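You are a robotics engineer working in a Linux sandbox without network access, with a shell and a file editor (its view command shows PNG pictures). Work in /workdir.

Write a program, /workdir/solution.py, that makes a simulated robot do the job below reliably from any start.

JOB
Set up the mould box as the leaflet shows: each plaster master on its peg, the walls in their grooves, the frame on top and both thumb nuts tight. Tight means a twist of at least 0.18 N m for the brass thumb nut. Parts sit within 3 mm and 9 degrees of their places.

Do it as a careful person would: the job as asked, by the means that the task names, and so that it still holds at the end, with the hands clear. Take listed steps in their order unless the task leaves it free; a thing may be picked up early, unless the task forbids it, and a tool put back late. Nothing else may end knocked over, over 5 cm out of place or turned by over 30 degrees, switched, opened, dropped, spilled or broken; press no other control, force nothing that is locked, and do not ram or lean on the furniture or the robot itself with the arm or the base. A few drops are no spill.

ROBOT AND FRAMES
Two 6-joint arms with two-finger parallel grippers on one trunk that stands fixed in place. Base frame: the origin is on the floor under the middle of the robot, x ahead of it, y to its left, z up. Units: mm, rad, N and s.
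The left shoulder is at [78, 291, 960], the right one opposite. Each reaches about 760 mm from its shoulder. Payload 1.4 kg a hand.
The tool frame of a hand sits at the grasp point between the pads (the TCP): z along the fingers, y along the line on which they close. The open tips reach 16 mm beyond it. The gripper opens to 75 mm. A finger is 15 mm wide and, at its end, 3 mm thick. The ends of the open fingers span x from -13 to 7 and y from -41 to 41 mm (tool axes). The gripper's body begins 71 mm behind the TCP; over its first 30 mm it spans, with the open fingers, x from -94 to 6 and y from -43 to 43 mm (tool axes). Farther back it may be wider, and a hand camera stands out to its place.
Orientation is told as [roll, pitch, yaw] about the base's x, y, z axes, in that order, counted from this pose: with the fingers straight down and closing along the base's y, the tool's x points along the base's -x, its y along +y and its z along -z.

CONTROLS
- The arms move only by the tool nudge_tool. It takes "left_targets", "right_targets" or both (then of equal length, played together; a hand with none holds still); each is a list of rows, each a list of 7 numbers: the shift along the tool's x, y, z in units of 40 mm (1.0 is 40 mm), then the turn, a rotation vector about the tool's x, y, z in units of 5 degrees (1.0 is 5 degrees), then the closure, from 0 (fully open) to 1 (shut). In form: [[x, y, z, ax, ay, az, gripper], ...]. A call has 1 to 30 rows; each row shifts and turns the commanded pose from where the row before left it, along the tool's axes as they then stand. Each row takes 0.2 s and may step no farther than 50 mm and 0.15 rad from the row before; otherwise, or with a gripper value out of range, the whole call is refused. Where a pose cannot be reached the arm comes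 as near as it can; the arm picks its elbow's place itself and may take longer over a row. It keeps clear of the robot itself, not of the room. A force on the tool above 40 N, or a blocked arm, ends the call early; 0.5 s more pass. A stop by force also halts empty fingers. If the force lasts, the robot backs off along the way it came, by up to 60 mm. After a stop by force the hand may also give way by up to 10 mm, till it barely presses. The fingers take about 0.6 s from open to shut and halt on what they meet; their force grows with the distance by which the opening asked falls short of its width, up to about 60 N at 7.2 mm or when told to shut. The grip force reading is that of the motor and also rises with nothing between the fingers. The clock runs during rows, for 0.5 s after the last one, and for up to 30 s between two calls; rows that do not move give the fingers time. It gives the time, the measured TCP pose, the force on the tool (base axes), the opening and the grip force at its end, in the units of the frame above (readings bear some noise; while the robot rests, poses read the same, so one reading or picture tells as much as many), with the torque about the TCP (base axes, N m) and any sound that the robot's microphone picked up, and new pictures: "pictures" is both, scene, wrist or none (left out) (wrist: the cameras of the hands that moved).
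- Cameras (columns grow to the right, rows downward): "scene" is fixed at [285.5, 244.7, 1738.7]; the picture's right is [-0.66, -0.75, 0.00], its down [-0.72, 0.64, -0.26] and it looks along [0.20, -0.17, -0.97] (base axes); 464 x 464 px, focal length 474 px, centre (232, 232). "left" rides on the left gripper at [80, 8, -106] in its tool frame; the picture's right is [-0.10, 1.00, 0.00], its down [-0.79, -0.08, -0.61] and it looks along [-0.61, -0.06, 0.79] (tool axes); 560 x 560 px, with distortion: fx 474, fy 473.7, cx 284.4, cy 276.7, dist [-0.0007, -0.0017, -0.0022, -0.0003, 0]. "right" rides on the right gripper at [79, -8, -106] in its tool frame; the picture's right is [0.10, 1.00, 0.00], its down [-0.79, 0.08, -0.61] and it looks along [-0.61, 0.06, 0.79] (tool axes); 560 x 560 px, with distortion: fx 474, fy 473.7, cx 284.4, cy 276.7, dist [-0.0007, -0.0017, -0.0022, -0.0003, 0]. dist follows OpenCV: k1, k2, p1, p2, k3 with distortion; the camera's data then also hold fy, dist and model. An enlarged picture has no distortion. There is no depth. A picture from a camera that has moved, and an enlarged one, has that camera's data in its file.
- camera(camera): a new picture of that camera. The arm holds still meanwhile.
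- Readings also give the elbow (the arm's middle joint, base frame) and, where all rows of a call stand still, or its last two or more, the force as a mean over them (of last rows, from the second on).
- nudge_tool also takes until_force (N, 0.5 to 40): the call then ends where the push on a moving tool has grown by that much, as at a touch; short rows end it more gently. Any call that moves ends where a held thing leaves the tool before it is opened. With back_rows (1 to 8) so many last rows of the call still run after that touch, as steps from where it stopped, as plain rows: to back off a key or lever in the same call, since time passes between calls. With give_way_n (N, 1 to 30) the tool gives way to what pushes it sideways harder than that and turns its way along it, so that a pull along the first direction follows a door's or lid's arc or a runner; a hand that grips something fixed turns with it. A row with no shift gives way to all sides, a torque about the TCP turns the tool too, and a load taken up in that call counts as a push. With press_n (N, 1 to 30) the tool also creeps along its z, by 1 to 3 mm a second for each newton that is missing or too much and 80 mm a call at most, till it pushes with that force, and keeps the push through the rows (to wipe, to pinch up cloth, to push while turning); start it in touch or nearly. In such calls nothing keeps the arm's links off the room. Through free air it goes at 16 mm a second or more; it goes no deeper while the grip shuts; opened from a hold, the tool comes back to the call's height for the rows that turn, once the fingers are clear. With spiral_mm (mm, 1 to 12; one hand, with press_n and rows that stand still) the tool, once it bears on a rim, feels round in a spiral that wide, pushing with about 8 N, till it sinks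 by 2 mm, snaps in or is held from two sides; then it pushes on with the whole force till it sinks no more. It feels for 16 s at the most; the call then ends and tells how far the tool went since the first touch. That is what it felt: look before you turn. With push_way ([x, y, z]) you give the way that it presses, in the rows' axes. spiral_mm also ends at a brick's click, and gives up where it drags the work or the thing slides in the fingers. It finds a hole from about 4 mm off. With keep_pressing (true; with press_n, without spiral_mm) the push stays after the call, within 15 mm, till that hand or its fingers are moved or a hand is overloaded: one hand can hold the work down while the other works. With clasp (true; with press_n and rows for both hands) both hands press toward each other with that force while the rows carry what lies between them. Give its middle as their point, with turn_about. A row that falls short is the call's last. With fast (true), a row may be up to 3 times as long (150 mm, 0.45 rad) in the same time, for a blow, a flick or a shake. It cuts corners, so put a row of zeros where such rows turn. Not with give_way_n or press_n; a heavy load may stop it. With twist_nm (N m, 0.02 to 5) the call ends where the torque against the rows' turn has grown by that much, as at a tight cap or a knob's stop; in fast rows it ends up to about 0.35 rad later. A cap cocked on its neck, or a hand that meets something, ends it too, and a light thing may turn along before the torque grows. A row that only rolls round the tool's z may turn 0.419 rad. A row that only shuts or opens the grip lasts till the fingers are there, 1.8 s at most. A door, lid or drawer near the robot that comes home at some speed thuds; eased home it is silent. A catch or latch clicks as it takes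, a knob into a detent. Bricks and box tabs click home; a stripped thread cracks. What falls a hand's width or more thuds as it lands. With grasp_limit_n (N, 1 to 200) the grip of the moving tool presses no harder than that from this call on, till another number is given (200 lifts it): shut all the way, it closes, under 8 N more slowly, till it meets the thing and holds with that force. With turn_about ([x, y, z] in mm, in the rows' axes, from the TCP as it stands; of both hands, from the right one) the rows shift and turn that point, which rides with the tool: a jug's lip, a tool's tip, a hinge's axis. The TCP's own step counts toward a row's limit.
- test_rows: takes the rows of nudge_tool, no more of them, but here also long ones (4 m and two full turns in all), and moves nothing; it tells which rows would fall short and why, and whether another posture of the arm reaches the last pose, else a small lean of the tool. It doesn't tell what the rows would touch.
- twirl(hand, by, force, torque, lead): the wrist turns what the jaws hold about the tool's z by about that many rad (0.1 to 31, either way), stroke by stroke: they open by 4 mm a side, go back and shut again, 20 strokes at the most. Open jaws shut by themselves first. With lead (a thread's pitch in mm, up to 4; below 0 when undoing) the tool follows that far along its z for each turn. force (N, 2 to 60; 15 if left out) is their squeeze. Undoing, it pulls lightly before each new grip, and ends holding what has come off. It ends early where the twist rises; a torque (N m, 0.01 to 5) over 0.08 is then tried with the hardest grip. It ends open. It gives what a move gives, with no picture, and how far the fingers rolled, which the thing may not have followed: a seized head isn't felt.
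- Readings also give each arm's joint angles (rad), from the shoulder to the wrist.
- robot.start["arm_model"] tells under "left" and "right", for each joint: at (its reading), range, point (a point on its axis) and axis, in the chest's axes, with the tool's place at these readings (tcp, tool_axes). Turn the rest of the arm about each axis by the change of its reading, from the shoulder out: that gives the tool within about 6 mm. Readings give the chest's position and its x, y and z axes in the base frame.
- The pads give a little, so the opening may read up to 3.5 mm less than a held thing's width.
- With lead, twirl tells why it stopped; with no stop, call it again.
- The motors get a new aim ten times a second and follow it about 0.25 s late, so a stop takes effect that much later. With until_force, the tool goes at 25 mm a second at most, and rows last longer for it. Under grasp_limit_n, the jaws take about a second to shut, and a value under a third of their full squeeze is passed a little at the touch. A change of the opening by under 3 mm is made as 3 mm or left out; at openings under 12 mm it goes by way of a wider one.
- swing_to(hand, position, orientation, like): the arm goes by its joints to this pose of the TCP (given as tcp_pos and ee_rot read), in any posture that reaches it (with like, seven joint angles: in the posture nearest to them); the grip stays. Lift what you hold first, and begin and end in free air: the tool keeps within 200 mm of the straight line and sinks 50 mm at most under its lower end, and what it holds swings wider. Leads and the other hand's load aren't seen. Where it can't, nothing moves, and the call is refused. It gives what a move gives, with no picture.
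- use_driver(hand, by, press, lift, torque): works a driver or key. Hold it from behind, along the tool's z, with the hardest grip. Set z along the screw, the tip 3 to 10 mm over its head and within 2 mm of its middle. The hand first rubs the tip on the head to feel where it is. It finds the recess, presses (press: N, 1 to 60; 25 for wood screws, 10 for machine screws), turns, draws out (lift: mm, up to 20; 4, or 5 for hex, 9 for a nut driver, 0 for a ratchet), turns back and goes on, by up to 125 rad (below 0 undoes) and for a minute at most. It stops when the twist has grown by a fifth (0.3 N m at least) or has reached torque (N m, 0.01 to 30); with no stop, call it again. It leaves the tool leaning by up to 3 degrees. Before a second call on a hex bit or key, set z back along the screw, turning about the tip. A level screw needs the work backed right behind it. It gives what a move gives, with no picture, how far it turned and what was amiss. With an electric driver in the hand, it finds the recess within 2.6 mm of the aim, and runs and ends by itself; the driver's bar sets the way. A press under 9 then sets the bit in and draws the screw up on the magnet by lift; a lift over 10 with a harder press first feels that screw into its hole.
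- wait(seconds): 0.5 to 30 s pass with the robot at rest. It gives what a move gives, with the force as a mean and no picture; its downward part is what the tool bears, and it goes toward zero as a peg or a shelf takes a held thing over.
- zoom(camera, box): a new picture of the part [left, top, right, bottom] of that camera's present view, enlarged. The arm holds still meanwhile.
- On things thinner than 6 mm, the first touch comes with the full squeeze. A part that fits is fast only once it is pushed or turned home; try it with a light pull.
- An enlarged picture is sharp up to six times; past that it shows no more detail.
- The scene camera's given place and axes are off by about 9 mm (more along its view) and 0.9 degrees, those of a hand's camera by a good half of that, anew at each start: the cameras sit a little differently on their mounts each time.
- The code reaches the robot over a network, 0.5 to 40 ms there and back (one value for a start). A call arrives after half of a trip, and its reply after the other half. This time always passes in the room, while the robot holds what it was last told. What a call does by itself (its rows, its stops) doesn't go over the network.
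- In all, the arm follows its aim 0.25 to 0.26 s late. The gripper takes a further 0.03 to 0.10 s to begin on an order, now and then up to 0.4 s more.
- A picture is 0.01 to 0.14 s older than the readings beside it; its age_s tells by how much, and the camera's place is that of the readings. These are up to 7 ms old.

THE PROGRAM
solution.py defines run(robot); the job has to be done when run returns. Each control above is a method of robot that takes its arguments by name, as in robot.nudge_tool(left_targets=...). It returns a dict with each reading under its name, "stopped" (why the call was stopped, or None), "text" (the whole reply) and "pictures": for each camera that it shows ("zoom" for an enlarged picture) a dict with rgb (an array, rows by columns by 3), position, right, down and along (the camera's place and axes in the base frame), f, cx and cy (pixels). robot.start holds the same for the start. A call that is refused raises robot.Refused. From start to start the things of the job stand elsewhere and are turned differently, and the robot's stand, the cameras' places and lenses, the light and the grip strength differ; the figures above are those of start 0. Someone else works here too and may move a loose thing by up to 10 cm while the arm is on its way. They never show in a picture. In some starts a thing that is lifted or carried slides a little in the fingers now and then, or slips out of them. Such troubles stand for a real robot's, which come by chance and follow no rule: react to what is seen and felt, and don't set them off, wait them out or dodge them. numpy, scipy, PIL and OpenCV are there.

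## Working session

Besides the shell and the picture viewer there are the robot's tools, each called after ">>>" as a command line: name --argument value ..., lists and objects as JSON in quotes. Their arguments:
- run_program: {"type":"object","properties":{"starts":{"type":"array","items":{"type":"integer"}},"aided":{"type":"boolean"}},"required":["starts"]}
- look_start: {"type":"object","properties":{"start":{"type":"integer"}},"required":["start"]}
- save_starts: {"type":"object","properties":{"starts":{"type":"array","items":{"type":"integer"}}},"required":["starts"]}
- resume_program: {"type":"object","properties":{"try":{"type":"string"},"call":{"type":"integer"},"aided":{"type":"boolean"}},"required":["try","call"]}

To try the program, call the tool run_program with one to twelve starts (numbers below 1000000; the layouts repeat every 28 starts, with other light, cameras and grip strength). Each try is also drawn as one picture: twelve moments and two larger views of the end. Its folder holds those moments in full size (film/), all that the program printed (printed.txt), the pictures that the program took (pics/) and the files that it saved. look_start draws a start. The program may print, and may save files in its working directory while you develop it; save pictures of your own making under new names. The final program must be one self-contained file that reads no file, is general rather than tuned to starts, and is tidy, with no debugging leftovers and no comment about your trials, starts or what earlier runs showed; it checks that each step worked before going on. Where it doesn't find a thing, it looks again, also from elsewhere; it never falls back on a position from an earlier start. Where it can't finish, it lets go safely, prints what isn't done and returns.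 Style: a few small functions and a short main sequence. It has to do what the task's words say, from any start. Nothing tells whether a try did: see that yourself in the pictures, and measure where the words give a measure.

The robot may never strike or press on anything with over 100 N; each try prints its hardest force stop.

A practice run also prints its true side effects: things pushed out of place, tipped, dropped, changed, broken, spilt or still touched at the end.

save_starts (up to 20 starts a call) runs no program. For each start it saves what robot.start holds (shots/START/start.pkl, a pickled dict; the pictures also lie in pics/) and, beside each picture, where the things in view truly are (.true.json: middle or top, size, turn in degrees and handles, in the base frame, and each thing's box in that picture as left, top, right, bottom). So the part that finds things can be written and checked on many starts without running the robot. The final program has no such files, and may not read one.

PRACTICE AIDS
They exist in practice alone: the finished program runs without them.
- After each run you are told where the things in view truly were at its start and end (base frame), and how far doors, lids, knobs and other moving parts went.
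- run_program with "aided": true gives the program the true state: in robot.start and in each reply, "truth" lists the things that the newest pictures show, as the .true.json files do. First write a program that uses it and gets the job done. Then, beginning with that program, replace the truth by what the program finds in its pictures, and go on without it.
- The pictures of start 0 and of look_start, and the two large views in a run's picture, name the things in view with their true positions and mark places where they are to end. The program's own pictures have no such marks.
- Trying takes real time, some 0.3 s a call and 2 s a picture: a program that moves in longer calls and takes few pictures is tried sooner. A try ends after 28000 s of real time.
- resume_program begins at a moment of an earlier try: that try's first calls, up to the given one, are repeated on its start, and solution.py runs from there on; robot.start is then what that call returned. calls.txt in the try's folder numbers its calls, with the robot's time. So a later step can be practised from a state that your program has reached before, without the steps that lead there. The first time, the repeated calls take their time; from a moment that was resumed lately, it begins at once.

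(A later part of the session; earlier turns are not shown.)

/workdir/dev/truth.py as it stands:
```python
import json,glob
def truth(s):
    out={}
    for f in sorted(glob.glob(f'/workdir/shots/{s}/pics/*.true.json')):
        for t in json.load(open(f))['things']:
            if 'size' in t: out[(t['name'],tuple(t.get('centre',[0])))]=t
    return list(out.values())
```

```bash
cd /workdir && cat src/h_skills.py
```

```text
# ---------------------------------------------------------------- seeing from near by

IN_HAND, FRAME_IN_HAND = (1.0, 0.3, 1.5, 0.008, 0.03, 0.015), (1.0, 0.5, 1.5, 0.03, 0.03, 0.015)


def sight(bench, view, thing, reach, spread=STANDING, others=()):
    """Corrects a thing's pose by a view, with other guesses if it fits poorly; tells whether it shows."""
    T, score = bench.fit(thing, thing.T, [view], spread, reach)
    enough, loyalty = (0.6, 0.12) if thing is bench.plate else (SEEN, 0.03)
    if score < 0.75 and len(others):
        U, other = best(bench.fit(thing, U, [view], spread, reach) for U in others)
        T, score = (U, other) if other > score + loyalty else (T, score)
    note(" sight", thing.name, gap(thing.T, T)[:3], np.degrees(gap(thing.T, T)[3:]), "s", score, versus(Thing(thing.name, thing.shape, T)))  #dbg
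    show(view, [(thing.shape, T)], bench.solids(thing))  #dbg
    if score > enough:
        thing.put(T, thing.base)
    return score > enough


def seek(bench, view, thing, reach=5):
    """Finds a thing near the place where it was; the plate may be too well hidden to tell."""
    if thing is bench.plate and visible_edges(PLATE, thing.T, view, bench.solids(thing)).sum() < 45:
        note(" plate hidden")  #dbg
        return sight(bench, view, thing, 3)
    if thing.shape in SMALL_SHAPES:
        others = [scan(thing.shape, thing.T, [view], 12, bench.solids(thing))]
    else:
        others = thing.T @ flat(*(np.r_[ring(7, 6), ring(14, 12)] if thing is bench.plate else ring(8, 6)).T, 0, 0)
    expect(sight(bench, view, thing, reach, others=others), f"the {thing.name} is not where it was", Lost)


def slid_poses(arm, T, along, down, turns):
    """A load's pose T after it has slid in the fingers in each of these ways, and how unlikely that is."""
    pad = arm.tool @ pose(PAD)
    ahead = np.cross(pad[:3, 1], -UP)
    ways = np.array(list(itertools.product(along, down, turns)))
    turned = {turn: nudged(pad, [0, 0, 0, 0, turn, 0]) @ inv(pad) @ T for turn in turns}
    return np.array([pose(x * ahead - z * UP) @ turned[turn] for x, z, turn in ways]), abs(ways) @ [0.1, 0.006, 0.7]


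def fit_load(bench, arm, view):
    """Finds by its edges how the load lies in the fingers."""
    thing = bench.load(arm)
    spread = FRAME_IN_HAND if thing is bench.frame else IN_HAND
    first = arm.tool @ thing.gripped
    T, score = bench.fit(thing, first, [view], spread, 2.5)
    if score < (0.65 if thing.shape in SMALL_SHAPES else 0.93):
        turns = (0,) if thing.shape in SMALL_SHAPES else (0, -0.12, 0.12) + (-0.3, 0.3) * (score < 0.7)
        guesses = slid_poses(arm, thing.T, (0,), (0, 3, 6, 9, 13), turns)[0]
        U, other = best(bench.fit(thing, U, [view], spread, 2.5) for U in guesses)
        note(" SLID" if other > max(0.6, score + 0.08) else " slid?", gap(thing.T, U)[:3], np.degrees(gap(thing.T, U)[3:]), "s", score, other)  #dbg
        if other > max(0.6, score + 0.08):
            T, score = U, other
    note(" load", thing.name, gap(thing.T, T)[:3], np.degrees(gap(thing.T, T)[3:]), "s", score, versus(Thing(thing.name, thing.shape, T)))  #dbg
    show(view, [(thing.shape, T)], bench.solids(thing))  #dbg
    if score > SEEN:
        (thing.hold if norm(gap(first, T) * [1, 1, 1, 40, 40, 40]) > 1.6 else thing.put)(T, arm)


def relief(view, points):
    """The picture's slopes at each set of points, scaled so that the product of two sets tells their likeness."""
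    gy, gx = np.gradient(cv2.GaussianBlur(np.log(view.rgb.astype("f4").mean(2) + 10), (0, 0), 1.5))
    slope = np.dstack([gx, gy]) / (np.hypot(gx, gy)[..., None] + 0.01)
    values = view.sample(slope, view.project(points)).reshape(*points.shape[:-2], -1)
    values -= values.mean(-1, keepdims=True)
    return values / (norm(values)[..., None] + 1e-9)


def note_looks(thing, view):
    """Notes the pattern of a small load's face."""
    points = np.concatenate([skin(box + [[0], [0.4]], 0.8) for box in thing.shape.boxes])
    points = points[view.shows(at(thing.T, points), [box_planes(thing.T, box) for box in thing.shape.boxes])]
    points = np.random.default_rng(0).permutation(points)[:900]
    thing.gripped, thing.looks = thing.local, (points, relief(view, at(thing.T, points)))


def track_load(arm, thing, view):
    """Finds by its pattern how a small load has slid since that was noted; tells whether the pattern shows."""
    first, (points, pattern) = thing.gripped, thing.looks
    poses, unlikely = slid_poses(arm, arm.tool @ first, np.arange(-3, 4) * 0.6, np.arange(-2, 40) * 0.5, np.arange(-3, 4) * 0.07)
    likeness = relief(view, points @ poses[:, :3, :3].transpose(0, 2, 1) + poses[:, None, :3, 3]) @ pattern
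    k = np.argmax(likeness - unlikely)
    note(" load" if unlikely[k] < 0.01 else " load SLID", thing.name, gap(arm.tool @ first, poses[k])[:3], np.degrees(gap(arm.tool @ first, poses[k])[3:]), "ncc", likeness[k], likeness[unlikely.argmin()], versus(Thing(thing.name, thing.shape, poses[k])))  #dbg
    if likeness[k] > 0.3:
        thing.put(poses[k], arm)
    show(view, [(thing.shape, thing.T)], ())  #dbg
    return likeness[k] > 0.3


def check_load(bench, arm, view):
    """Makes sure that the hand still holds its load, and finds out how it lies in the fingers."""
    thing = bench.load(arm)
    expect(arm.width > thing.width - 3, f"the {thing.name} slipped out of the fingers", Lost)
    if not (thing.looks and track_load(arm, thing, view)):
        fit_load(bench, arm, view)
        if thing.shape in SMALL_SHAPES:
            note_looks(thing, view)


# ---------------------------------------------------------------- picking and placing

def come_over(bench, arm, T):
    bench.park(bench.other(arm))
    arm.closure = 0.0
    bench.carry(arm, raised(T, 55))


def aim_anew(bench, plan, guide, reach):
    """Looks at a thing or at what it rides on, and returns the tool pose for its grip."""
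    seek(bench, bench.look(plan.arm), guide, reach)
    moved = gap(plan.start, plan.thing.T)
    expect(norm(moved[:3]) < 8 and (plan.thing.shape.period < 1 or abs(moved[5]) < 0.15), f"the {plan.thing.name} has moved")
    return plan.thing.T @ plan.grip.T


def come_round(bench, plan, guide):
    """Lowers the open fingers round a thing."""
    thing, arm, g = plan.thing, plan.arm, plan.grip
    thing.put(plan.start, thing.base)
    come_over(bench, arm, thing.T @ g.T)
    points, T = bench.points(thing), aim_anew(bench, plan, guide, 5)
    extra = max(g.extra * np.array([1, 0.8, 0.6]), key=lambda e: min(room_above(points, T, g.width + e), e / 2 + 0.1))
    top = PLATE_TOP if thing is bench.plate else thing.shape.size[2]
    least = max(top + 5 - at(g.T, TIPS)[:, 2].min(), 11)
    height = next((h for h in np.arange(least, 32, 7) if clearance(points, raised(T, h), g.width + extra) > 7), 32)
    arm.closure = 1 - min(g.width + extra, JAW) / JAW
    arm.go(raised(T, height), 12)
    arm.settle(raised(T, height), PAD, (1.5, 4.0, 0.03), 3)
    T = aim_anew(bench, plan, guide, 3)
    arm.settle(raised(T, height - 2), PAD, (min(extra / 7, 1.8), 4.0, 0.025), 4)
    arm.go(raised(T, 1), 5)
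    if thing is bench.plate and gap(T, arm.tool)[2] > 2.5:
        arm.stir(raised(T, -2), 0.03)
    arm.settle(T, PAD, (1.8, 1.3, 0.03), 3)


def grasp(bench, plan, force):
    """Shuts the fingers on a thing where it stands, and returns its pose in the hand."""
    thing, arm, g = plan.thing, plan.arm, plan.grip
    note("GRASP", thing.name, arm.name, "cost", plan.cost, "at", thing.T[:2, 3], "lean", np.arccos(-g.T[2, 2]), "to", plan.goal[:2, 3])  #dbg
    come_round(bench, plan, bench.plate if thing.shape is SHORT_WALL and thing.base is bench.plate else thing)
    miss = inv(arm.tool @ pose(PAD)) @ thing.T @ g.T @ pose(PAD)
    arm.grip(0, grasp_limit_n=force)
    note("  grasp miss", miss[:3, 3], np.degrees(rotvec(miss[:3, :3])))  #dbg
    expect(abs(arm.width - g.width) < 3.5, f"the fingers missed the {thing.name}", Lost)
    thing.width = arm.width
    squared = pose(PAD + miss[:3, 3] * [1, 0, 1], rot(rotvec(miss[:3, :3]) * [0, 1, 0]))
    return squared @ pose(-PAD) @ inv(g.held)


def pick(bench, plan):
    """Takes a thing and lifts it a little."""
    thing, arm = plan.thing, plan.arm
    held = grasp(bench, plan, 25 if thing.shape in SMALL_SHAPES else 45)
    thing.hold(arm.tool @ held, arm)
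    if thing.shape in SMALL_SHAPES:
        view = bench.look(arm)
        sight(bench, view, thing, 2.5, IN_HAND)
        note_looks(thing, view)
    arm.go(raised(arm.tool, 24), 12)
    check_load(bench, arm, bench.look(arm))


def let_go(arm, thing, T, base=None, extra=RELEASE):
    """Eases the arm, opens the fingers and lifts them off."""
    thing.put(T, base)
    arm.ease()
    arm.grip(arm.width + extra + 0.5)
    arm.go(raised(arm.tool, 40), 14)


def put_down(bench, plan):
    """Stands the load on what lies under the plan's goal."""
    thing, arm, level = plan.thing, plan.arm, plan.goal[2, 3]
    bench.carry(arm, raised(plan.goal @ inv(thing.local), 26))
    check_load(bench, arm, bench.look(arm))
    arm.go(raised(plan.goal @ inv(thing.local), 13), 8)
    arm.settle(raised(plan.goal @ inv(thing.local), 10), thing.local[:3, 3], (4, 4, 0.03), 3)
    check_load(bench, arm, bench.look(arm))
    for depth in (1.5, 4):
        if thing.T[2, 3] > level + 1:
            arm.go(raised(levelled(thing.T, level) @ inv(thing.local), -depth), 3, False)
            note("  put at height", thing.T[2, 3] - level, "tilt", np.degrees(np.arccos(min(thing.T[2, 2], 1))))  #dbg
    let_go(arm, thing, levelled(thing.T, level), extra=16)


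def slide(bench, plan, body):
    """Slides a body over the table."""
    arm = plan.arm
    grasp(bench, plan, 55)
    held, whole = inv(body.T) @ arm.tool, gap(body.T, plan.goal)
    poses = slides(body.T, plan.goal, int(norm(whole[:3]) / 12 + abs(whole[5]) / 0.1) + 3)
    arm.follow([arm.towards(T @ held) for T in poses[1:]], False)
    note("  slid; miss", gap(arm.tool, plan.goal @ held)[:3], np.degrees(gap(arm.tool, plan.goal @ held)[3:]), "F", arm.push)  #dbg
    let_go(arm, body, levelled(arm.tool @ inv(held), TABLE), extra=min(plan.grip.extra, 12))
    arm.grip(JAW)
    seek(bench, bench.look(arm), plan.thing)


# ---------------------------------------------------------------- seating

BESIDE = (0, 4)
RIMS = {SHORT_WALL: WALL_TOP, LONG_WALL: PLATE_TOP, FRAME: STUD_TOP, NUT: STUD_TOP}


def off_seat(bench, thing, seat):
    """The shift and the turn of a thing from its seat."""
    return gap(np.eye(4), inv(bench.plate.T @ seat) @ thing.T)


def height_over(bench, thing, seat):
    """How high the highest corner of a thing's foot is over its seat."""
    foot = np.c_[oblong(*thing.shape.size[:2]), np.zeros(4)]
    return at(inv(bench.plate.T @ seat) @ thing.T, foot)[:, 2].max()


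def over_seat(bench, arm, seat, height, offset=(0, 0)):
    """The tool pose that holds the load at a height over its seat, shifted along the tool's x and y."""
    return pose(arm.tool[:3, :2] @ offset) @ raised(bench.plate.T @ seat, height) @ inv(bench.load(arm).local)


def observe(bench, arm):
    view = bench.look(arm)
    check_load(bench, arm, view)
    seek(bench, view, bench.plate, 4)


def line_up(bench, arm, seat, rim, offset):
    """Brings the load to just above a rim, in line with its seat."""
    thing = bench.load(arm)
    above = rim + 2.7 + thing.shape.size[0] / 45
    arm.go(over_seat(bench, arm, seat, above + 4, offset))
    observe(bench, arm)
    arm.settle(over_seat(bench, arm, seat, above, offset), thing.local[:3, 3], (0.5, 1.3, 0.01), 5)
    note("  before", off_seat(bench, thing, seat)[:3], np.degrees(off_seat(bench, thing, seat)[3:]))  #dbg


def lower_in(bench, arm, seat):
    """Lowers the load past the rim of its seat, stirring where it catches, and returns the offset that let it in.

    One try lands beside the seat on purpose, to tell by touch how low the load hangs in the fingers.
    """
    thing = bench.load(arm)
    rim = RIMS.get(thing.shape, PEG_TOP) - seat[2, 3]
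    bench.carry(arm, over_seat(bench, arm, seat, rim + 30))
    observe(bench, arm)
    for attempt, offset in enumerate(((0, 0), (0, 0), BESIDE, (0, 0), (1, 0), (-1, 0), (2, 0), (-2, 0))):
        line_up(bench, arm, seat, rim, offset)
        arm.go(over_seat(bench, arm, seat, rim - 5.5, offset), 3, False)
        if rim - 3.5 < height_over(bench, thing, seat) < rim - 1.5 and offset != BESIDE:
            arm.go(over_seat(bench, arm, seat, rim - 8.5, offset), 3, False)
        note("  landed", off_seat(bench, thing, seat)[:3], np.degrees(off_seat(bench, thing, seat)[3:]), rim - height_over(bench, thing, seat))  #dbg
        if height_over(bench, thing, seat) > rim - 3.5 and offset != BESIDE:
            arm.stir(over_seat(bench, arm, seat, rim - 5.5, offset), 0.035 + 0.004 * attempt)
        observe(bench, arm)
        off = off_seat(bench, thing, seat)
        note("  TRY", attempt, thing.name, off[:3], np.degrees(off[3:]), "depth", rim - height_over(bench, thing, seat), "F", arm.push[:3])  #dbg
        beside = offset == BESIDE and norm(off[:2]) > 2
        if height_over(bench, thing, seat) < rim - 2.8 and not beside:
            return offset[0], 0
        if off[2] > rim + 1.5 or beside and off[2] > rim - 2.8:
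            thing.hold(raised(thing.T, rim - off[2]), arm)
    raise Trouble(f"the {thing.name} would not go in")


def press_home(bench, arm, seat, offset):
    """Presses the load down to its seat; where it sticks, it is lifted and lined up anew.

    Tells whether it surely went all the way.
    """
    thing = bench.load(arm)

    def sticks():
        return height_over(bench, thing, seat) > 2.8 or off_seat(bench, thing, seat)[2] > 1.5

    for attempt in range(4):
        if attempt or norm(off_seat(bench, thing, seat)[:2]) > 2.5 + abs(offset[0]):
            line_up(bench, arm, seat, 6, offset)
        arm.go(over_seat(bench, arm, seat, -4, offset), 6, False)
        if sticks():
            note("  stuck at", height_over(bench, thing, seat), off_seat(bench, thing, seat)[:3])  #dbg
            arm.stir(over_seat(bench, arm, seat, -6, offset), 0.03 + 0.005 * attempt)
            observe(bench, arm)
        note("  down", off_seat(bench, thing, seat)[:3], np.degrees(off_seat(bench, thing, seat)[3:]), "F", arm.push[:3])  #dbg
        if not sticks() or attempt and height_over(bench, thing, seat) < 4:
            return not sticks()
    raise Trouble(f"the {thing.name} would not go down")


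def look_at_seat(bench, view, thing, home=True):
    """Looks how a part sits on the plate; tells whether it shows."""
    wall = thing.shape in (LONG_WALL, SHORT_WALL)
    thing.put(bench.plate.T @ thing.seat, bench.plate)
    spread = (0.4, 0.4, 0.2 if home else 1.0, 0.1, 0.01, 0.005) if wall else (1.5, 1.5, 1.5, 0.03, 0.03, 0.05)
    seen = sight(bench, view, thing, 3, spread, thing.T @ AMISS.get(thing.shape, NO_POSES))
    off = off_seat(bench, thing, thing.seat)  #dbg
    note("  SITS", thing.name, seen, off[:3], np.degrees(off[3:]), versus(thing))  #dbg
    return seen


def straighten(bench, wall):
    """Shuts the fingers on the top of a wall that leans in its groove, which stands it upright."""
    wall.put(bench.plate.T @ wall.seat, bench.plate)
    plan = cheapest(ways(bench, wall, wall.T, TOP_GRIPS))
    note("STRAIGHTEN", wall.name, plan.cost)  #dbg
    expect(plan.cost < HOPELESS, f"a leaning {wall.name} is out of reach")
    come_round(bench, plan, bench.plate)
    plan.arm.grip(0, grasp_limit_n=10)
    let_go(plan.arm, wall, bench.plate.T @ wall.seat, bench.plate, 14)
    return bench.look(plan.arm)


def keep_upright(bench, view):
    """Straightens the long walls on the plate, unless a view shows them upright."""
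    for wall in (t for t in bench.all_of(LONG_WALL) if t.seat is not None):
        for tries in itertools.count():
            if view and look_at_seat(bench, view, wall) and abs(wall.T[2, 1]) < 0.07:
                break
            expect(tries < 3, "a long wall will not stand upright")
            view = straighten(bench, wall)
            seek(bench, view, bench.plate)


def seat_part(bench, plan, seat):
    """Puts the load in its seat, lets go and looks how it sits."""
    thing, arm = plan.thing, plan.arm
    turned = inv(bench.plate.T) @ plan.goal
    home = press_home(bench, arm, turned, lower_in(bench, arm, turned))
    let_go(arm, thing, bench.plate.T @ seat, bench.plate)
    thing.seat = seat
    view = bench.look(arm)
    sight(bench, view, bench.plate, 4)
    note("SEATED", thing.name)  #dbg
    seen = look_at_seat(bench, view, thing, home)
    if not (seen and near_seat(thing, seat)):
        thing.seat = None
        expect(seen, f"the {thing.name} is not in its seat", Lost)
        pick(bench, cheapest(ways(bench, thing, thing.T, SEATING_GRIPS, RELEASE)))
        raise Trouble(f"the {thing.name} did not sit right")
    thing.local = seat
    if bench.frame.seat is None:
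        keep_upright(bench, view)
```

```bash
cd /workdir && cat src/h_znuts.py src/i_main.py src/dbg.py; cat dev/build.sh dev/e15.py dev/e20.py dev/lib.py
```

```text
# ---------------------------------------------------------------- the thumb nuts

FREE_TURNS, MOST_TURNS, SNUG, TIGHT, ROUND_NUT = 5.0, 8.0, 0.13, 0.26, 50.0


def on_nut(nut, yaw, dz=0.0):
    return flat(*nut.T[:2, 3], yaw, nut.T[2, 3] + dz) @ SEATING_GRIPS[NUT][0].T


def widest_stroke(bench, arm, nut):
    """The yaws at which an arm's widest clockwise stroke on a nut begins and ends."""
    points = bench.points(nut)

    def free(yaw):
        return min(arm.slack(on_nut(nut, yaw, dz)) for dz in (-30, 15)) > 3 and clearance(points, on_nut(nut, yaw, 3), ROUND_NUT) > 6

    run = max((list(run) for ok, run in itertools.groupby(np.arange(3.4, -3.4, -0.1), free) if ok), key=len, default=[0])
    return run[0], run[-1]


def round_nut(arm, nut, start, end, dz=0.0):
    return np.array([arm.towards(on_nut(nut, yaw, dz)) for yaw in np.linspace(start, end, int(abs(end - start) / 0.125) + 2)])


def take_nut(bench, arm, nut, yaw):
    """Shuts the fingers on a nut that they stand round; where the nut has moved, so has the plate."""
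    view = bench.look(arm)
    sight(bench, view, bench.plate, 3)
    local, was = nut.local, nut.T
    seek(bench, view, nut)
    bench.plate.put(pose(gap(was, nut.T)[:3]) @ bench.plate.T)
    nut.local = local
    nutline(bench, arm, nut, nut.seat, "nut")  #dbg
    arm.settle(on_nut(nut, yaw), PAD, (1.0, 1.3, 0.03), 4)
    arm.grip(0, grasp_limit_n=55)
    expect(abs(arm.width - 26.5) < 3, "the fingers missed a thumb nut", Lost)


def stroke(arm, nut, yaw, last, twist):
    """Turns a nut toward the last yaw or till it takes a twist, pressing the plate to the table; returns the yaw reached."""
    depth, felt = 0.0, [0.0, 0.0 if nut.turns < FREE_TURNS - 1 else 0.1]
    while yaw > last + 0.01 and nut.twist < twist:
        press, step = (24, 0.15) if max(felt[-2:]) > 0.08 else (12, 0.6)
        while arm.push[2] < press - 5 and depth < 2.2 * press:
            depth += min(press - arm.push[2], 15)
            arm.grind(round_nut(arm, nut, yaw, yaw, -depth))
        step = min(step, yaw - last)
        arm.grind(round_nut(arm, nut, yaw, yaw - step, -depth))
        yaw, nut.turns = yaw - step, nut.turns + step / (2 * np.pi)
        if nut.turns < FREE_TURNS - 1:
            arm.idle_twists.append(arm.push[5])
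        felt.append(arm.push[5] - np.median(arm.idle_twists))
        nut.twist = min(felt[-2:]) if len(felt) > 3 else 0.0
    note("  NUT turns", nut.turns, "depth", depth, "F", arm.push[:3], "idle", np.median(arm.idle_twists), (np.array(felt[2:]) * 100).astype(int))  #dbg
    arm.ease()
    arm.grip(ROUND_NUT)
    nut.local = raised(nut.seat, -min(nut.turns, THREAD))
    return yaw


def screw(bench, nut, turns, twist):
    """Screws a nut down, stroke by stroke, till it has made so many turns or takes a twist."""
    strokes = {arm: widest_stroke(bench, arm, nut) for arm in bench.arms}
    arm = max(strokes, key=lambda a: np.ptp(strokes[a]))
    first, last = strokes[arm]
    note("NUT", arm.name, first, last)  #dbg
    expect(first > last, "a thumb nut is out of reach")
    come_over(bench, arm, on_nut(nut, first))
    seek(bench, bench.look(arm), bench.plate)
    arm.closure = 1 - ROUND_NUT / JAW
    arm.go(on_nut(nut, first, 18))
    arm.go(on_nut(nut, first), 6)
    while True:
        take_nut(bench, arm, nut, first)
        yaw = stroke(arm, nut, first, max(last, first - 2 * np.pi * (turns - nut.turns)), twist)
        if nut.twist >= twist or nut.turns > turns - 0.02:
            return arm.go(raised(arm.tool, 40), 14)
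        arm.follow(round_nut(arm, nut, yaw, first)[1:])


def tighten(bench):
    """Runs both nuts down before either is drawn tight, since one alone would lever the frame up."""
    a, b = bench.all_of(NUT)
    for nut, turns, twist in ((a, FREE_TURNS, SNUG), (b, MOST_TURNS, SNUG), (a, MOST_TURNS, TIGHT), (b, MOST_TURNS, TIGHT)):
        if nut.twist < twist and nut.turns < turns - 0.02:
            screw(bench, nut, turns, twist)
            checkpoint(bench, "screwed")  #dbg
        if turns == MOST_TURNS and nut.twist < twist:
            nut.turns = FREE_TURNS
            raise Trouble("a thumb nut does not draw tight")


# ---------------------------------------------------------------- the job

MOST_TROUBLES = 12


def relay(bench, plan):
    expect(plan.arm, "a part is out of reach", Lost)
    pick(bench, plan)
    put_down(bench, plan)


def drag(bench, body, planner, plate=None):
    """Takes the small things out of a body's way and slides it."""
    plan, in_the_way = planner()
    for _ in range(6):
        if in_the_way:
            thing = min(in_the_way, key=lambda t: t.T[0, 3])
            goal = (plan.goal if body is bench.plate else bench.plate.T) @ bench.seat_for(thing)
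            relay(bench, relay_plan(bench, thing, goal, [(body.shape, T) for T in slides(body.T, plan.goal)]))
            plan, in_the_way = planner()
    expect(plan.arm and not in_the_way, f"the {body.name} can't be moved")
    slide(bench, plan, body)


def slide_holder(bench, distance):
    before = bench.holder.T
    drag(bench, bench.holder, lambda: holder_plan(bench, distance))
    bench.pulled -= (inv(before) @ bench.holder.T)[1, 3]


def bring_plate(bench):
    """Slides the plate to where the hands reach it well, unless it stands there."""
    for _ in range(3):
        cost = seating_cost(bench, bench.plate.T, MARGIN / 2)
        if cost < bench.station_cost + 3 or cost < station_plan(bench)[0].cost + 0.5:
            bench.station_cost = min(cost, HOPELESS / 2)
            return
        drag(bench, bench.plate, lambda: station_plan(bench))


def unblock(bench, thing):
    """Moves what keeps the hands from a thing."""
    def free_without(*others):
        return cheapest(ways(bench, thing, thing.T, FETCHING_GRIPS, without=others)).cost < HOPELESS

    near = sorted((t for t in bench.small() if t is not thing), key=lambda t: norm(gap(t.T, thing.T)[:2]))
    for count in (1, 2):
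        if near and free_without(*near[:count]):
            goal = bench.plate.T @ bench.seat_for(near[0])
            return relay(bench, relay_plan(bench, near[0], goal, [(PLATE, thing.T), (HOLDER, thing.T)]))
    walls = bench.riders(bench.holder)
    expect(len(walls) > 1 and free_without(bench.holder, *walls, *near), f"the {thing.name} is out of reach", Lost)
    slide_holder(bench, -max(holder_too_far(bench), 60))


def fetch(bench, shape, seat):
    """Brings a part of this shape within reach of one grip from its seat, and returns that plan."""
    parts = [t for t in bench.loose() if t.shape is shape and t.T[0, 3] > 0]
    expect(parts, "a part can't be found", Lost)
    if shape is SHORT_WALL and len(parts) == 1 and parts[0].base is bench.holder and bench.pulled > 15:
        slide_holder(bench, bench.pulled)
    if shape is SHORT_WALL and bench.pulled > 15:
        parts = [max(parts, key=lambda t: t.T[0, 3])]
    for _ in range(5):
        plan = cheapest(direct_plan(bench, t, bench.plate.T @ seat) for t in parts)
        if plan.cost < (HOPELESS if shape is FRAME else 5):
            break
        detour = relay_plan(bench, plan.thing, bench.plate.T @ seat)
        if holder_too_far(bench) > 25 and plan.thing.base is bench.holder:
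            slide_holder(bench, -holder_too_far(bench))
        elif plan.cost > HOPELESS and not detour.arm:
            unblock(bench, plan.thing)
        elif plan.cost > HOPELESS or shape in SMALL_SHAPES and detour.cost < plan.cost:
            relay(bench, detour)
        else:
            break
    plan = cheapest(direct_plan(bench, t, bench.plate.T @ seat) for t in parts)
    expect(plan.cost < HOPELESS, f"the {plan.thing.name} is out of reach")
    return plan


def clear_hand(bench, arm, keep_load):
    """Lifts a hand out of whatever it was doing; a load that it may not keep is stood on the table."""
    thing = bench.load(arm)
    if thing and arm.width < thing.width - 3:
        thing.put(NOWHERE)
    if not bench.load(arm) and arm.width < JAW - 2:
        arm.ease()
        arm.grip(min(arm.width + 12, JAW))
    arm.go(raised(arm.tool, max(TABLE + 130 - arm.tool[2, 3], 0)), 14)
    if bench.load(arm) and not keep_load:
        goal = bench.plate.T @ bench.seat_for(thing)
        plan = relay_plan(bench, thing, goal, picks=[held_plan(bench, arm, goal)._replace(cost=0)])
        if thing is bench.frame:
            plan = cheapest([plan, held_plan(bench, arm, raised(bench.rest.T, REST_TOP))])
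        expect(plan.arm, f"there is no room to stand the {thing.name}")
        put_down(bench, plan)


def fill_seat(bench, shape, seat):
    """Seats the part that a hand still holds, or else fetches one."""
    for arm in filter(bench.load, bench.arms):
        plan = held_plan(bench, arm, bench.plate.T @ seat)
        if plan.thing.shape is shape and plan.cost < HOPELESS:
            return seat_part(bench, plan, seat)
        clear_hand(bench, arm, False)
    if not any(t.shape is LONG_WALL for t in bench.riders(bench.plate)):
        bring_plate(bench)
    plan = fetch(bench, shape, seat)
    pick(bench, plan)
    checkpoint(bench, "picked " + plan.thing.name)  #dbg
    seat_part(bench, plan, seat)


def assemble(bench):
    """Fills the seats in the leaflet's order and tightens the nuts."""
    while bench.open_seats():
        fill_seat(bench, *bench.open_seats()[0])
        checkpoint(bench, "seated")  #dbg
    tighten(bench)


def work(bench, lost=True):
    """Assembles the box, beginning with a look round, and looks round again whenever a thing is lost."""
    failed_at = []
    while len(failed_at) < MOST_TROUBLES:
        try:
            for arm in bench.arms if failed_at else ():
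                clear_hand(bench, arm, failed_at.count(failed_at[-1]) % 2)
            if lost:
                bench.survey()
                checkpoint(bench, "survey")  #dbg
            if bench.frame.seat is None and not any(map(bench.load, bench.arms)):
                keep_upright(bench, None)
            return assemble(bench)
        except (Trouble, bench.left.robot.Refused) as trouble:
            note("TROUBLE", str(trouble))  #dbg
            checkpoint(bench, "trouble")  #dbg
            print(f"Trying again: {trouble}.")
            failed_at.append(len(bench.open_seats()))
            for arm in bench.arms:
                arm.failed.append(arm.sent_to)
            lost = isinstance(trouble, Lost) or failed_at.count(failed_at[-1]) > 1


def finish(bench):
    """Takes the hands away and tells what isn't done."""
    for arm in bench.arms:
        with contextlib.suppress(Trouble, arm.robot.Refused):
            clear_hand(bench, arm, False)
            bench.park(arm)
    undone = [f"the {t.name} is not in its place" for t in bench.loose() if any(t.shape is shape for shape, _ in SEATS)]
    undone += ["a thumb nut is not tight" for nut in bench.all_of(NUT) if nut.twist < TIGHT]
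    print("Not done: " + "; ".join(undone) + "." if undone else "The mould box is set up.")


def run(robot):
    robot = Spy(robot)  #dbg
    bench = Bench(robot)
    work(bench)
    finish(bench)
    note("END", robot.t)  #dbg
import pickle, time
np.set_printoptions(precision=1, suppress=True, linewidth=220)
_LOG = open("log.txt", "w")
_V = []
_MOVES = []
_ROBOT = []
def note(*a):
    f = lambda x: round(float(x), 2) if isinstance(x, (float, np.floating)) else "(" + ",".join("%g" % (round(float(v), 1) + 0) for v in x) + ")" if isinstance(x, np.ndarray) and x.ndim == 1 else x
    print("%d" % _ROBOT[0].calls if _ROBOT else "", *map(f, a), file=_LOG, flush=True)
def keep_view(arm, view, before, found):
    n = len(_V); _V.append(1); view.n = n
    cv2.imwrite(f"v{n:03d}.png", view.rgb[:, :, ::-1])
    pickle.dump(dict(K=view.K, dist=view.dist, T=view.T, name=arm.name, q=arm.q, width=arm.width, tool=arm.tool, mount=arm.mount, told=arm.told,
                     found=found is not None, truth=_ROBOT[0].truth if _ROBOT else None), open(f"v{n:03d}.pkl", "wb"))
    g = gap(before, view.T)
    if view.f < 500: note(" VIEW", n, "" if found else "NOGRID", gap(before @ inv(arm.mount), arm.tool)[:3])
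class Spy:
    def __init__(s, robot):
        s.robot, s.calls, s.t, s.start, s.Refused = robot, 0, robot.start["t"], robot.start, robot.Refused
        s.truth = robot.start.get("truth"); _ROBOT[:] = [s]
    def __getattr__(s, name):
        def call(**k):
            r = getattr(s.robot, name)(**k); s.calls += 1; s.t = r.get("t", s.t)
            if r.get("truth") and r.get("pictures"): s.truth = r["truth"]
            odd = [l for l in r["text"].split("\n") if not l.startswith(("left_", "right_", "t:", "chest", "head pan", "truth", "stops so far")) and "joints allow" not in l]
            if name not in ("camera", "zoom") and (odd or r.get("stopped")): note("TEXT", name, odd)
            return r
        return call
def truly(name, k=0):
    t = [t for t in _ROBOT[0].truth or [] if name in t["name"]]
    return t[k] if len(t) > k else None

import os, sys
def save(b, name):
    shapes = {id(v): k for k, v in globals().items() if isinstance(v, Shape)}
    ref = lambda o: None if o is None else o.name if isinstance(o, Arm) else b.things.index(o)
    st = dict(arms=[{k: v for k, v in a.__dict__.items() if k != "robot"} for a in b.arms],
              things=[(t.name, shapes[id(t.shape)], t.local, ref(t.base), {k: v for k, v in t.__dict__.items() if k not in ("name", "shape", "local", "base")}) for t in b.things],
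              rest={k: v for k, v in b.__dict__.items() if isinstance(v, (np.ndarray, float))}, named={k: b.things.index(v) for k, v in b.__dict__.items() if isinstance(v, Thing)}, calls=_ROBOT[0].calls)
    pickle.dump(st, open(f"ck_{_ROBOT[0].calls}.pkl", "wb")); note("CHECKPOINT", name); pickle.dump(_MOVES, open("moves.pkl", "wb"))
def restore(robot, path):
    st = pickle.load(open(path, "rb")); b = Bench.__new__(Bench); b.arms = []
    for d in st["arms"]:
        a = Arm.__new__(Arm); a.failed = []; a.sent_to = np.eye(4); a.lead, a.kick, a.idle_twists = 0.8 * STICTION, STICTION.copy(), [0.12]; a.__dict__.update(d); a.robot = robot; b.arms.append(a)
    b.arms = b.left, b.right = tuple(b.arms); b.pulled = 0.0; b.surveys = 1; b.__dict__.update(st["rest"])
    b.things = [Thing(n, globals()[s], T) for n, s, T, _, _ in st["things"]]
    for t, (*_, r, extra) in zip(b.things, st["things"]):
        t.base = None if r is None else getattr(b, r) if isinstance(r, str) else b.things[r]; t.__dict__.update(extra)
        if t.seat is not None: t.seat = next(s for sh, s in SEATS if sh is t.shape and np.allclose(s[:2], t.seat[:2]))
    for k, i in st["named"].items(): setattr(b, k, b.things[i])
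    if robot: robot.calls = st["calls"]
    return b
def show(view, items, solids=()):
    pickle.dump([([k for k, v in globals().items() if v is sh][0], T, visible_edges(sh, T, view, solids)) for sh, T in items], open(f"o{view.n:03d}_{len(os.listdir('.'))}.pkl", "wb"))
def versus(thing):
    key = {"plate": "plate", "long wall": "long mould", "short wall": "short mould", "column": "column", "frame": "clamping"}.get(thing.name, thing.name)
    c = [t for t in _ROBOT[0].truth or [] if key in t["name"] and "centre" in t]
    if not c: return "-"
    mid = at(thing.T, [0, 0, thing.shape.size[2] / 2]) - [-12.3, 15.3, 0]
    t = min(c, key=lambda t: norm(mid - t["centre"]))
    return "T[%.1f,%.1f,%.1f y%.0f t%s]" % (*(mid - t["centre"]), np.degrees(wrap(yaw_of(thing.T) - np.radians(t.get("yaw", 0)), thing.shape.period)), t.get("tilt"))
def here(): return os.getcwd().split("start")[-1].split("_")[0]
def checkpoint(b,name): save(b,name)
def nutline(b,arm,thing,turned,tag):
    if not _ROBOT[0].truth: return
    t=min([t for t in _ROBOT[0].truth if 'nut' in t['name']],key=lambda t:norm(np.subtract(t['centre'],at(b.plate.T@turned,[0,0,7]))));p=truly('plate')
    note(tag,'nut',t['centre'],t['yaw'],'tilt',t['tilt'],t['foot_top_z'],'plate',p and (p['centre'][:2],p['yaw']),'tool',gap(b.plate.T@turned,arm.tool)[:3],'q5',arm.q[5],'F',arm.push[:3],'Mz %.2f'%arm.push[5],'t',_ROBOT[0].t)
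#!/bin/bash
# build.sh [experiment file] : dev build with logging;  build.sh final : the clean program
cd /workdir
if [ "$1" = final ]; then cat src/[a-z]_*.py | grep -v '#dbg$' > solution.py
else cat src/[a-z]_*.py src/dbg.py $1 > solution.py; fi
python3 -m py_compile solution.py && rm -rf __pycache__
MOST_TROUBLES=4
def let_slip(b, arm, T, k):
    rows = arm.rows
    def cut(aims):
        r = rows(aims); j = min(k, len(r) - 5)
        for row in r[j:]: row[6] = float(1 - (arm.width + 4) / JAW)
        return r[:j + 4]
    arm.rows = cut
    try: b.carry(arm, T)
    except Trouble: pass
    del arm.rows
    arm.closure = float(1 - (arm.width + 8) / JAW); arm.ease()
def run(robot):
    robot = Spy(robot); b = Bench(robot); b.survey(); bring_plate(b)
    r = np.random.default_rng(int(here()))
    for k in [0, 1, 2, 3, 9, 10, 4, 6, 8]:
        shape, seat = SEATS[k]
        try:
            plan = fetch(b, shape, seat); pick(b, plan); arm, t = plan.arm, plan.thing
            turned = inv(b.plate.T) @ plan.goal; rim = RIMS.get(shape, PEG_TOP) - seat[2, 3]
            let_slip(b, arm, over_seat(b, arm, turned, rim + 30), int(r.integers(2, 8)))
            t.put(NOWHERE); at_ = arm.tool[:3, 3] - [-12.3, 15.3, 0]
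            arm.go(raised(arm.tool, 80)); b.park(arm); robot.camera(camera="scene")
            key = {"long wall": "long mould", "short wall": "short mould", "frame": "clamping"}.get(t.name, t.name)
            note("DROP", t.name, at_.round(), [(u["centre"], u.get("tilt"), u.get("yaw")) for u in robot.truth if key in u["name"]])
        except Trouble as e:
            note("TROUBLE", str(e))
            for arm in b.arms: clear_hand(b, arm, False)
    b.look_round(b.left, 0); b.look_round(b.right, 0); checkpoint(b, "dropped")
import sys,glob,pickle,cv2,numpy as np,os,time
exec(''.join(open(f).read() for f in sorted(glob.glob('/workdir/src/[a-z]_*.py'))))
np.set_printoptions(precision=2, suppress=True, linewidth=200)
def note(*a): pass
def versus(*a): return ""
def load(R,n):
    d=pickle.load(open(f'{R}/v{n:03d}.pkl','rb'));K=d['K'];T=d['T']
    v=View(dict(rgb=cv2.imread(f'{R}/v{n:03d}.png')[:,:,::-1].copy(),f=K[0,0],fy=K[1,1],cx=K[0,2]+.5,cy=K[1,2]+.5,dist=d['dist'],position=T[:3,3],right=T[:3,0],down=T[:3,1],along=T[:3,2]))
    v.d=d;v.n=n;v.width=d['width'];return v
def tri(obs):
    A=np.zeros((3,3));b=np.zeros(3);L=[]
    for v,p in obs:
        d=v.T[:3,:3]@v.rays([p])[0];d/=norm(d);M=np.eye(3)-np.outer(d,d);A+=M;b+=M@v.T[:3,3];L.append((M,v.T[:3,3]))
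    X=np.linalg.solve(A,b);return X,np.array([norm(M@(X-c)) for M,c in L])
def rect(v,T,x0,x1,y0,y1,s):
    X,Y=np.meshgrid(np.arange(x0,x1,1/s),np.arange(y1,y0,-1/s))
    P=at(T,np.stack([X,Y,0*X],-1));u=v.project(P)
    return cv2.remap(v.rgb,u.astype('f4'),None,cv2.INTER_CUBIC)[:,:,::-1].copy()
sys.path.insert(0,'/workdir/dev')
from pl import *

def overlay(v,items,solids=(),box=None,k=1):
    im=v.rgb[:,:,::-1].copy();o=np.zeros(2)
    if box is not None:
        o=np.array(box[:2]).astype(int).clip(0,560-box[2]);im=im[o[1]:o[1]+box[2],o[0]:o[0]+box[2]]
    im=cv2.resize(im,None,fx=k,fy=k,interpolation=cv2.INTER_CUBIC)
    for sh,T in items:
        for q in (v.project(at(T,sh.edges[visible_edges(sh,T,v,solids),0]))-o+.5)*k-.5: cv2.circle(im,tuple((q*16).round().astype(int).tolist()),10,(0,0,255),-1,cv2.LINE_AA,4)
    return im
def dbg_funcs():
    src=open('/workdir/src/dbg.py').read();a=src.index('def restore');b=src.index('def show')
    exec(src[a:b],globals())
dbg_funcs();_MOVES=[]
```

```bash
cd /workdir && for s in 0 3 10 15; do echo == $s; grep -E "DROP|TROUBLE|CHECKPOINT" runs/044_start$s/log.txt | cut -c1-220; done; cat dev/tfind.py dev/t24.py dev/e19.py; ls runs | tail -30
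```

```text
== 0
97 DROP wall block (389,143,812) [([392.0, 215.0, 749.0], 0, -160.0)]
117 DROP double step (450,138,813) [([358.0, 201.0, 751.0], 0, -80.0)]
142 DROP column (424,47,803) [([426.0, -20.0, 752.0], 0, 167.0)]
164 DROP floor square (397,115,814) [([400.0, -64.0, 746.0], 0, -45.0)]
186 DROP thumb nut (339,128,864) [([366.0, 36.0, 747.0], 0, -5.0), ([513.0, -44.0, 747.0], 0, 148.0)]
237 DROP thumb nut (501,138,862) [([366.0, 36.0, 747.0], 0, -5.0), ([401.0, -21.0, 747.0], 0, 147.0)]
259 DROP long wall (444,207,826) [([581.0, 339.0, 767.0], 0, -75.0), ([540.0, 328.0, 767.0], 0, -75.0)]
279 DROP short wall (354,121,873) [([500.0, 318.0, 767.0], 0, -75.0), ([415.0, 295.0, 743.0], 90, -75.0)]
300 DROP frame (338,123,850) [([512.0, -142.0, 751.0], 10, -52.0)]
356 CHECKPOINT dropped
== 3
84 DROP wall block (409,176,798) [([334.0, 449.0, 747.0], 90, 50.0)]
106 DROP double step (299,335,806) [([266.0, 381.0, 751.0], 0, -94.0)]
128 DROP column (336,277,832) [([370.0, 333.0, 752.0], 180, -142.0)]
150 DROP floor square (317,146,829) [([272.0, 121.0, 746.0], 0, -58.0)]
172 DROP thumb nut (430,119,859) [([236.0, -36.0, 747.0], 0, -171.0), ([378.0, 77.0, 747.0], 0, 107.0)]
193 DROP thumb nut (457,281,862) [([343.0, 50.0, 747.0], 0, -180.0), ([378.0, 77.0, 747.0], 0, 107.0)]
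214 DROP long wall (411,267,841) [([488.0, 380.0, 767.0], 0, -118.0), ([423.0, 382.0, 765.0], 90, -126.0)]
236 DROP short wall (425,131,855) [([412.0, 420.0, 767.0], 6, -118.0), ([390.0, 413.0, 781.0], 0, -125.0)]
258 DROP frame (407,199,853) [([424.0, -29.0, 757.0], 0, -108.0)]
316 CHECKPOINT dropped
== 10
98 DROP wall block (354,165,808) [([324.0, 297.0, 749.0], 0, 103.0)]
119 DROP double step (317,95,811) [([316.0, 127.0, 765.0], 0, 142.0)]
161 DROP column (367,169,808) [([433.0, 205.0, 752.0], 0, 63.0)]
203 TROUBLE the fingers missed the floor square
228 DROP thumb nut (420,61,863) [([481.0, 128.0, 747.0], 0, 87.0), ([396.0, -50.0, 747.0], 0, 178.0)]
231 TROUBLE the thumb nut is not where it was
256 DROP long wall (345,91,825) [([552.0, 346.0, 767.0], 6, -94.0), ([510.0, 258.0, 755.0], 91, -101.0)]
277 DROP short wall (405,225,864) [([466.0, 351.0, 767.0], 0, -93.0), ([421.0, 322.0, 781.0], 0, -109.0)]
299 DROP frame (330,76,852) [([457.0, -43.0, 755.0], 6, -73.0)]
355 CHECKPOINT dropped
== 15
191 DROP wall block (388,14,802) [([407.0, 183.0, 749.0], 0, 121.0)]
214 DROP double step (327,-35,803) [([383.0, 117.0, 751.0], 0, 159.0)]
256 DROP column (361,44,804) [([468.0, 145.0, 752.0], 0, -58.0)]
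279 DROP floor square (364,22,811) [([355.0, 110.0, 746.0], 0, 97.0)]
301 DROP thumb nut (363,60,833) [([310.0, 90.0, 747.0], 0, -23.0), ([371.0, -139.0, 747.0], 0, 165.0)]
321 DROP thumb nut (284,-51,859) [([310.0, 90.0, 747.0], 0, -23.0), ([366.0, -142.0, 747.0], 180, -95.0)]
339 DROP long wall (416,79,837) [([493.0, 317.0, 767.0], 2, -88.0), ([468.0, 315.0, 762.0], 90, -88.0)]
359 DROP short wall (401,110,869) [([409.0, 314.0, 767.0], 0, -87.0), ([303.0, 308.0, 743.0], 90, -88.0)]
381 DROP frame (404,-71,840) [([515.0, -129.0, 757.0], 0, -71.0)]
437 CHECKPOINT dropped
exec(open('/workdir/dev/lib.py').read());exec(open('/workdir/dev/truth.py').read())
KEY={"long wall": "long mould", "short wall": "short mould", "frame": "clamping"}
def cmp(TR,th):
    c=[t for t in TR if KEY.get(th.name,th.name) in t['name']];T=th.T;per=th.shape.period;name=''.join(w[0] for w in th.name.split())
    if not c: return f'{name}:?'
    t=min(c,key=lambda t:norm(T[:2,3]-t['centre'][:2]));d=T[:2,3]-t['centre'][:2]-[-12,15]
    a=np.degrees(wrap(yaw_of(T)-np.radians(t['yaw']),per))
    return f"{name}!! {d[0]:.0f},{d[1]:.0f},{a:.0f}" if norm(d)>4 or (abs(a)>6 and per>1) else ''
def views(R):
    n=[n for n in range(23) if os.path.exists(f'{R}/v{n:03d}.pkl')];new=not R.split('/')[-1].startswith('012')
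    M={'left':load(R,11).d['mount'],'right':load(R,21).d['mount']} if not new else None
    if new:
        b=restore(None,sorted(glob.glob(R+'/ck_*.pkl'),key=lambda f:int(f.split('_')[-1][:-4]))[0]);M={a.name:a.mount for a in b.arms}
    V=[load(R,n) for n in ([*range(2,11),*range(12,21)] if not new else range(2,20))]
    for v in V: v.hide_hand(M[v.d['name']],75)
    for v in V: mat_pose(v)
    return V
def blank():
    b=Bench.__new__(Bench);b.arms=();b.things=[Thing(n,s,NOWHERE) for n,s in KINDS];b.plate,b.holder,b.rest,b.frame=b.things[:4];[w.put(NOWHERE@flat(0,y,0,SLOT_FLOOR),b.holder) for w,y in zip(b.things[4:8],SLOTS)];return b
if __name__=='__main__':
  for R in sys.argv[1:]:
    s=int(R.split('start')[-1]);V=views(R);t0=time.time();TR=truth(s%28);b=blank();b.find(V);t1=time.time()
    sc=[b.fit(t,t.T,nearest_views(V,t.T),STANDING,4)[1] for t in b.things if t is not b.rest]
    print(s,' '.join('%.0f'%(100*x) for x in sc),' '.join(cmp(TR,t) for t in b.things).strip(),f'{t1-t0:.0f}s',flush=True)
# crops round a true place in the last survey's views: run x y z ...
exec(open('/workdir/dev/lib.py').read())
ims=[]
for a in sys.argv[1:]:
    r,*p=a.split(':');P=np.array(p,float)+[-12.3,15.3,0];R='/workdir/runs/'+r;n=len(glob.glob(R+'/v*.pkl'))
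    vs=[load(R,k) for k in range(n-18,n)]
    for v in vs: v.hide_hand(v.d['mount'],v.width)
    vs=sorted([v for v in vs if v.shows(P+CORNERS*12).all()],key=lambda v:norm(v.T[:3,3]-P))[:5]
    for v in vs:
        c=v.project(P[None])[0];b=int(110*v.f/norm(v.T[:3,3]-P)/2)
        im=cv2.resize(cv2.getRectSubPix(v.rgb[:,:,::-1].copy(),(2*b,2*b),tuple(c)),(240,240),interpolation=cv2.INTER_CUBIC);cv2.putText(im,str(v.n),(4,16),0,.55,(0,255,255),1);ims.append(im)
    ims+=[np.zeros((240,240,3),'u1')]*(5-len(vs))
tile(ims,5)
def run(robot):
    robot = Spy(robot); b = restore(robot, "/workdir/runs/037_start53/ck_362.pkl"); a = b.left
    np.set_printoptions(precision=2)
    a.go(raised(a.tool, 40))
    for q1, q2 in ((0.7, 0.95), (1.15, 0.5)):
      for roll in (1.4, 1.1, 0.9, 0.7, 0.4, 0, -0.9):
        q0 = a.q.copy(); q = np.array([0.05, q1, q2, 1.2, 1.55, roll])
        a.play([q0 + s * (q - q0) for s in np.linspace(0.2, 1, 5)])
        q[3] = 1.45; a.play([q]); print(q, ((a.q - q) * 1e3).astype(int), a.push)
        q[3] = 1.2; a.play([q])
036_start52
037_start53
037_start55
037_start57
037_start58
037_start59
037_start60
037_start61
037_start62
037_start63
037_start64
038_start53
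039_start53
040_start53
041_start53
042_start53
043_start53
043_start55
043_start65
043_start66
043_start67
043_start68
043_start69
043_start70
043_start71
043_start72
044_start0
044_start10
044_start15
044_start3
```

```bash
cd /workdir && (python3 dev/tfind.py runs/043_start5* runs/043_start6[5-7] > /tmp/tf1.txt 2>&1 & python3 dev/tfind.py runs/043_start6[89] runs/043_start7* > /tmp/tf2.txt 2>&1; wait); cat /tmp/tf1.txt /tmp/tf2.txt; cat dev/ed.py dev/o.py dev/pl.py dev/k.sh dev/f.sh
```

```text
53 91 65 90 65 80 72 74 81 77 83 86 80 87  29s
55 95 70 90 56 66 78 91 89 88 89 78 95 93  33s
65 94 61 87 84 86 70 72 91 80 89 80 93 83  33s
66 96 70 98 88 77 80 81 89 80 92 81 97 96  28s
67 94 68 95 80 72 73 66 93 73 93 84 93 90  39s
68 95 69 96 89 71 76 76 87 86 86 86 96 94 r:? 26s
69 92 70 93 65 68 90 81 87 81 95 84 95 97  30s
70 93 66 94 79 85 64 77 86 84 92 88 95 95  33s
71 93 68 97 52 71 78 89 87 75 93 78 91 92  34s
72 94 64 94 66 71 74 76 86 89 85 80 95 88  37s
def sub(path,old,new):
    path='/workdir/src/'+path;s=open(path).read();assert s.count(old)>=1,(path,old);open(path,'w').write(s.replace(old,new))
def between(path,a,b,new):
    path='/workdir/src/'+path;s=open(path).read();i=s.index(a);j=s.index(b,i+1) if b else len(s);open(path,'w').write(s[:i]+new+s[j:])
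# o.py run cols size n[:k[:which]] ... : views with the fitted edges; k = enlargement round fit number which
exec(open('/workdir/dev/lib.py').read())
R=glob.glob('/workdir/runs/'+sys.argv[1])[0];S=int(sys.argv[3]);ims=[]
for a in sys.argv[4:]:
    n,k,w=(a.split(':')+['1','-1'][len(a.split(':'))-1:])[:3];n,k,w=int(n),float(k),int(w);v=load(R,n)
    it=[x for f in sorted(glob.glob(f'{R}/o{n:03d}_*.pkl'),key=lambda f:int(f.split('_')[-1][:-4])) for x in pickle.load(open(f,'rb'))]
    P=[v.project(at(T,globals()[s].edges[m[:len(globals()[s].edges)] if len(m)==len(globals()[s].edges) else slice(None),0])) for s,T,m in it]
    b=int(560/k);c=np.median(P[w],0) if P and len(P[w]) else np.array([280,200]);o=(c-b/2).astype(int).clip(0,560-b)
    im=cv2.resize(v.rgb[o[1]:o[1]+b,o[0]:o[0]+b,::-1],(S,S),interpolation=cv2.INTER_CUBIC if S>b else cv2.INTER_AREA)
    for j,p in enumerate(P):
        for q in (p-o+.5)*S/b-.5: cv2.circle(im,tuple((q*16).round().astype(int).tolist()),12,[(0,0,255),(0,255,0),(255,0,255),(0,255,255)][j%4],-1,cv2.LINE_AA,4)
    cv2.putText(im,str(n),(4,16),0,.55,(0,255,255),1);ims.append(im)
tile(ims,int(sys.argv[2]))
import numpy as np,cv2
def jet(c,lo=None,hi=None):
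    c=np.asarray(c,float);lo=c.min() if lo is None else lo;hi=c.max() if hi is None else hi
    return cv2.applyColorMap((np.clip((c-lo)/(hi-lo+1e-9),0,1)*255).astype('u1')[:,None],cv2.COLORMAP_JET)[:,0]
def scat(x,y,c=None,yl=None,xl=None,W=560,H=400,title='',r=1,line=False):
    x=np.asarray(x,float);y=np.asarray(y,float)
    im=np.full((H,W,3),255,'u1');xl=xl or (x.min(),x.max()+1e-9);yl=yl or (y.min(),y.max()+1e-9)
    U=lambda x:40+(x-xl[0])/(xl[1]-xl[0])*(W-50);V=lambda y:H-20-(y-yl[0])/(yl[1]-yl[0])*(H-40)
    for t in np.linspace(*xl,6): cv2.line(im,(int(U(t)),20),(int(U(t)),H-20),(220,220,220));cv2.putText(im,'%.4g'%t,(int(U(t))-15,H-5),0,.4,(0,0,0))
    for t in np.linspace(*yl,5): cv2.line(im,(40,int(V(t))),(W-10,int(V(t))),(220,220,220));cv2.putText(im,'%.3g'%t,(0,int(V(t))+4),0,.4,(0,0,0))
    col=jet(c) if c is not None else np.zeros((len(x),3))
    if line: cv2.polylines(im,[np.c_[U(x),V(y)].astype(int)],False,(170,170,170))
    for a,b,k in zip(U(x),V(y),col): cv2.circle(im,(int(a),int(b)),r-1 if r==1 else r,tuple(int(v) for v in k),-1)
    cv2.putText(im,title,(45,14),0,.5,(0,0,0))
    return im
def tile(ims,cols,path='v/a.png'):
    H=max(i.shape[0] for i in ims);W=max(i.shape[1] for i in ims)
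    ims=[cv2.copyMakeBorder(np.ascontiguousarray(i),0,H-i.shape[0],0,W-i.shape[1],0) for i in ims]
    while len(ims)%cols: ims.append(np.zeros_like(ims[0]))
    cv2.imwrite(path,np.vstack([np.hstack(ims[i:i+cols]) for i in range(0,len(ims),cols)]))
#!/bin/bash
# k.sh run [from to] : key lines, or all lines between two calls
d=$(ls -d /workdir/runs/$1* | head -1)
if [ -z "$2" ]; then grep -E "GRASP|TRY|SITS|STRAIGHT|TROUBLE|TEXT|STOP|SLID|stuck|unseen|slid;|NOGRID|NUT|RECOVER" $d/log.txt | grep -v "head pan" | cut -c1-${W:-150}
else awk -v a=$2 -v b=$3 '$1>=a && $1<=b' $d/log.txt | grep -v -E "${X:-pulse|CHECK|head pan}" | cut -c1-${W:-150}; fi
#!/bin/bash
# f.sh run k : the log from the last GRASP before the k-th TROUBLE up to it
d=$(ls -d /workdir/runs/$1 | head -1)
n=$(grep -n TROUBLE $d/log.txt | sed -n ${2}p | cut -d: -f1); m=$(head -$n $d/log.txt | grep -n -E "GRASP|STRAIGHTEN" | tail -1 | cut -d: -f1)
sed -n "${m},${n}p" $d/log.txt | grep -v -E "${X:-CHECK}" | tail -${N:-40} | cut -c1-${W:-130}
```

```bash
cd /workdir && python3 dev/t24.py 043_start67:397:175:754 037_start57:347:66:750 035_start47:332:103:754 044_start15:366:-142:747
```

```text
(no output)
```

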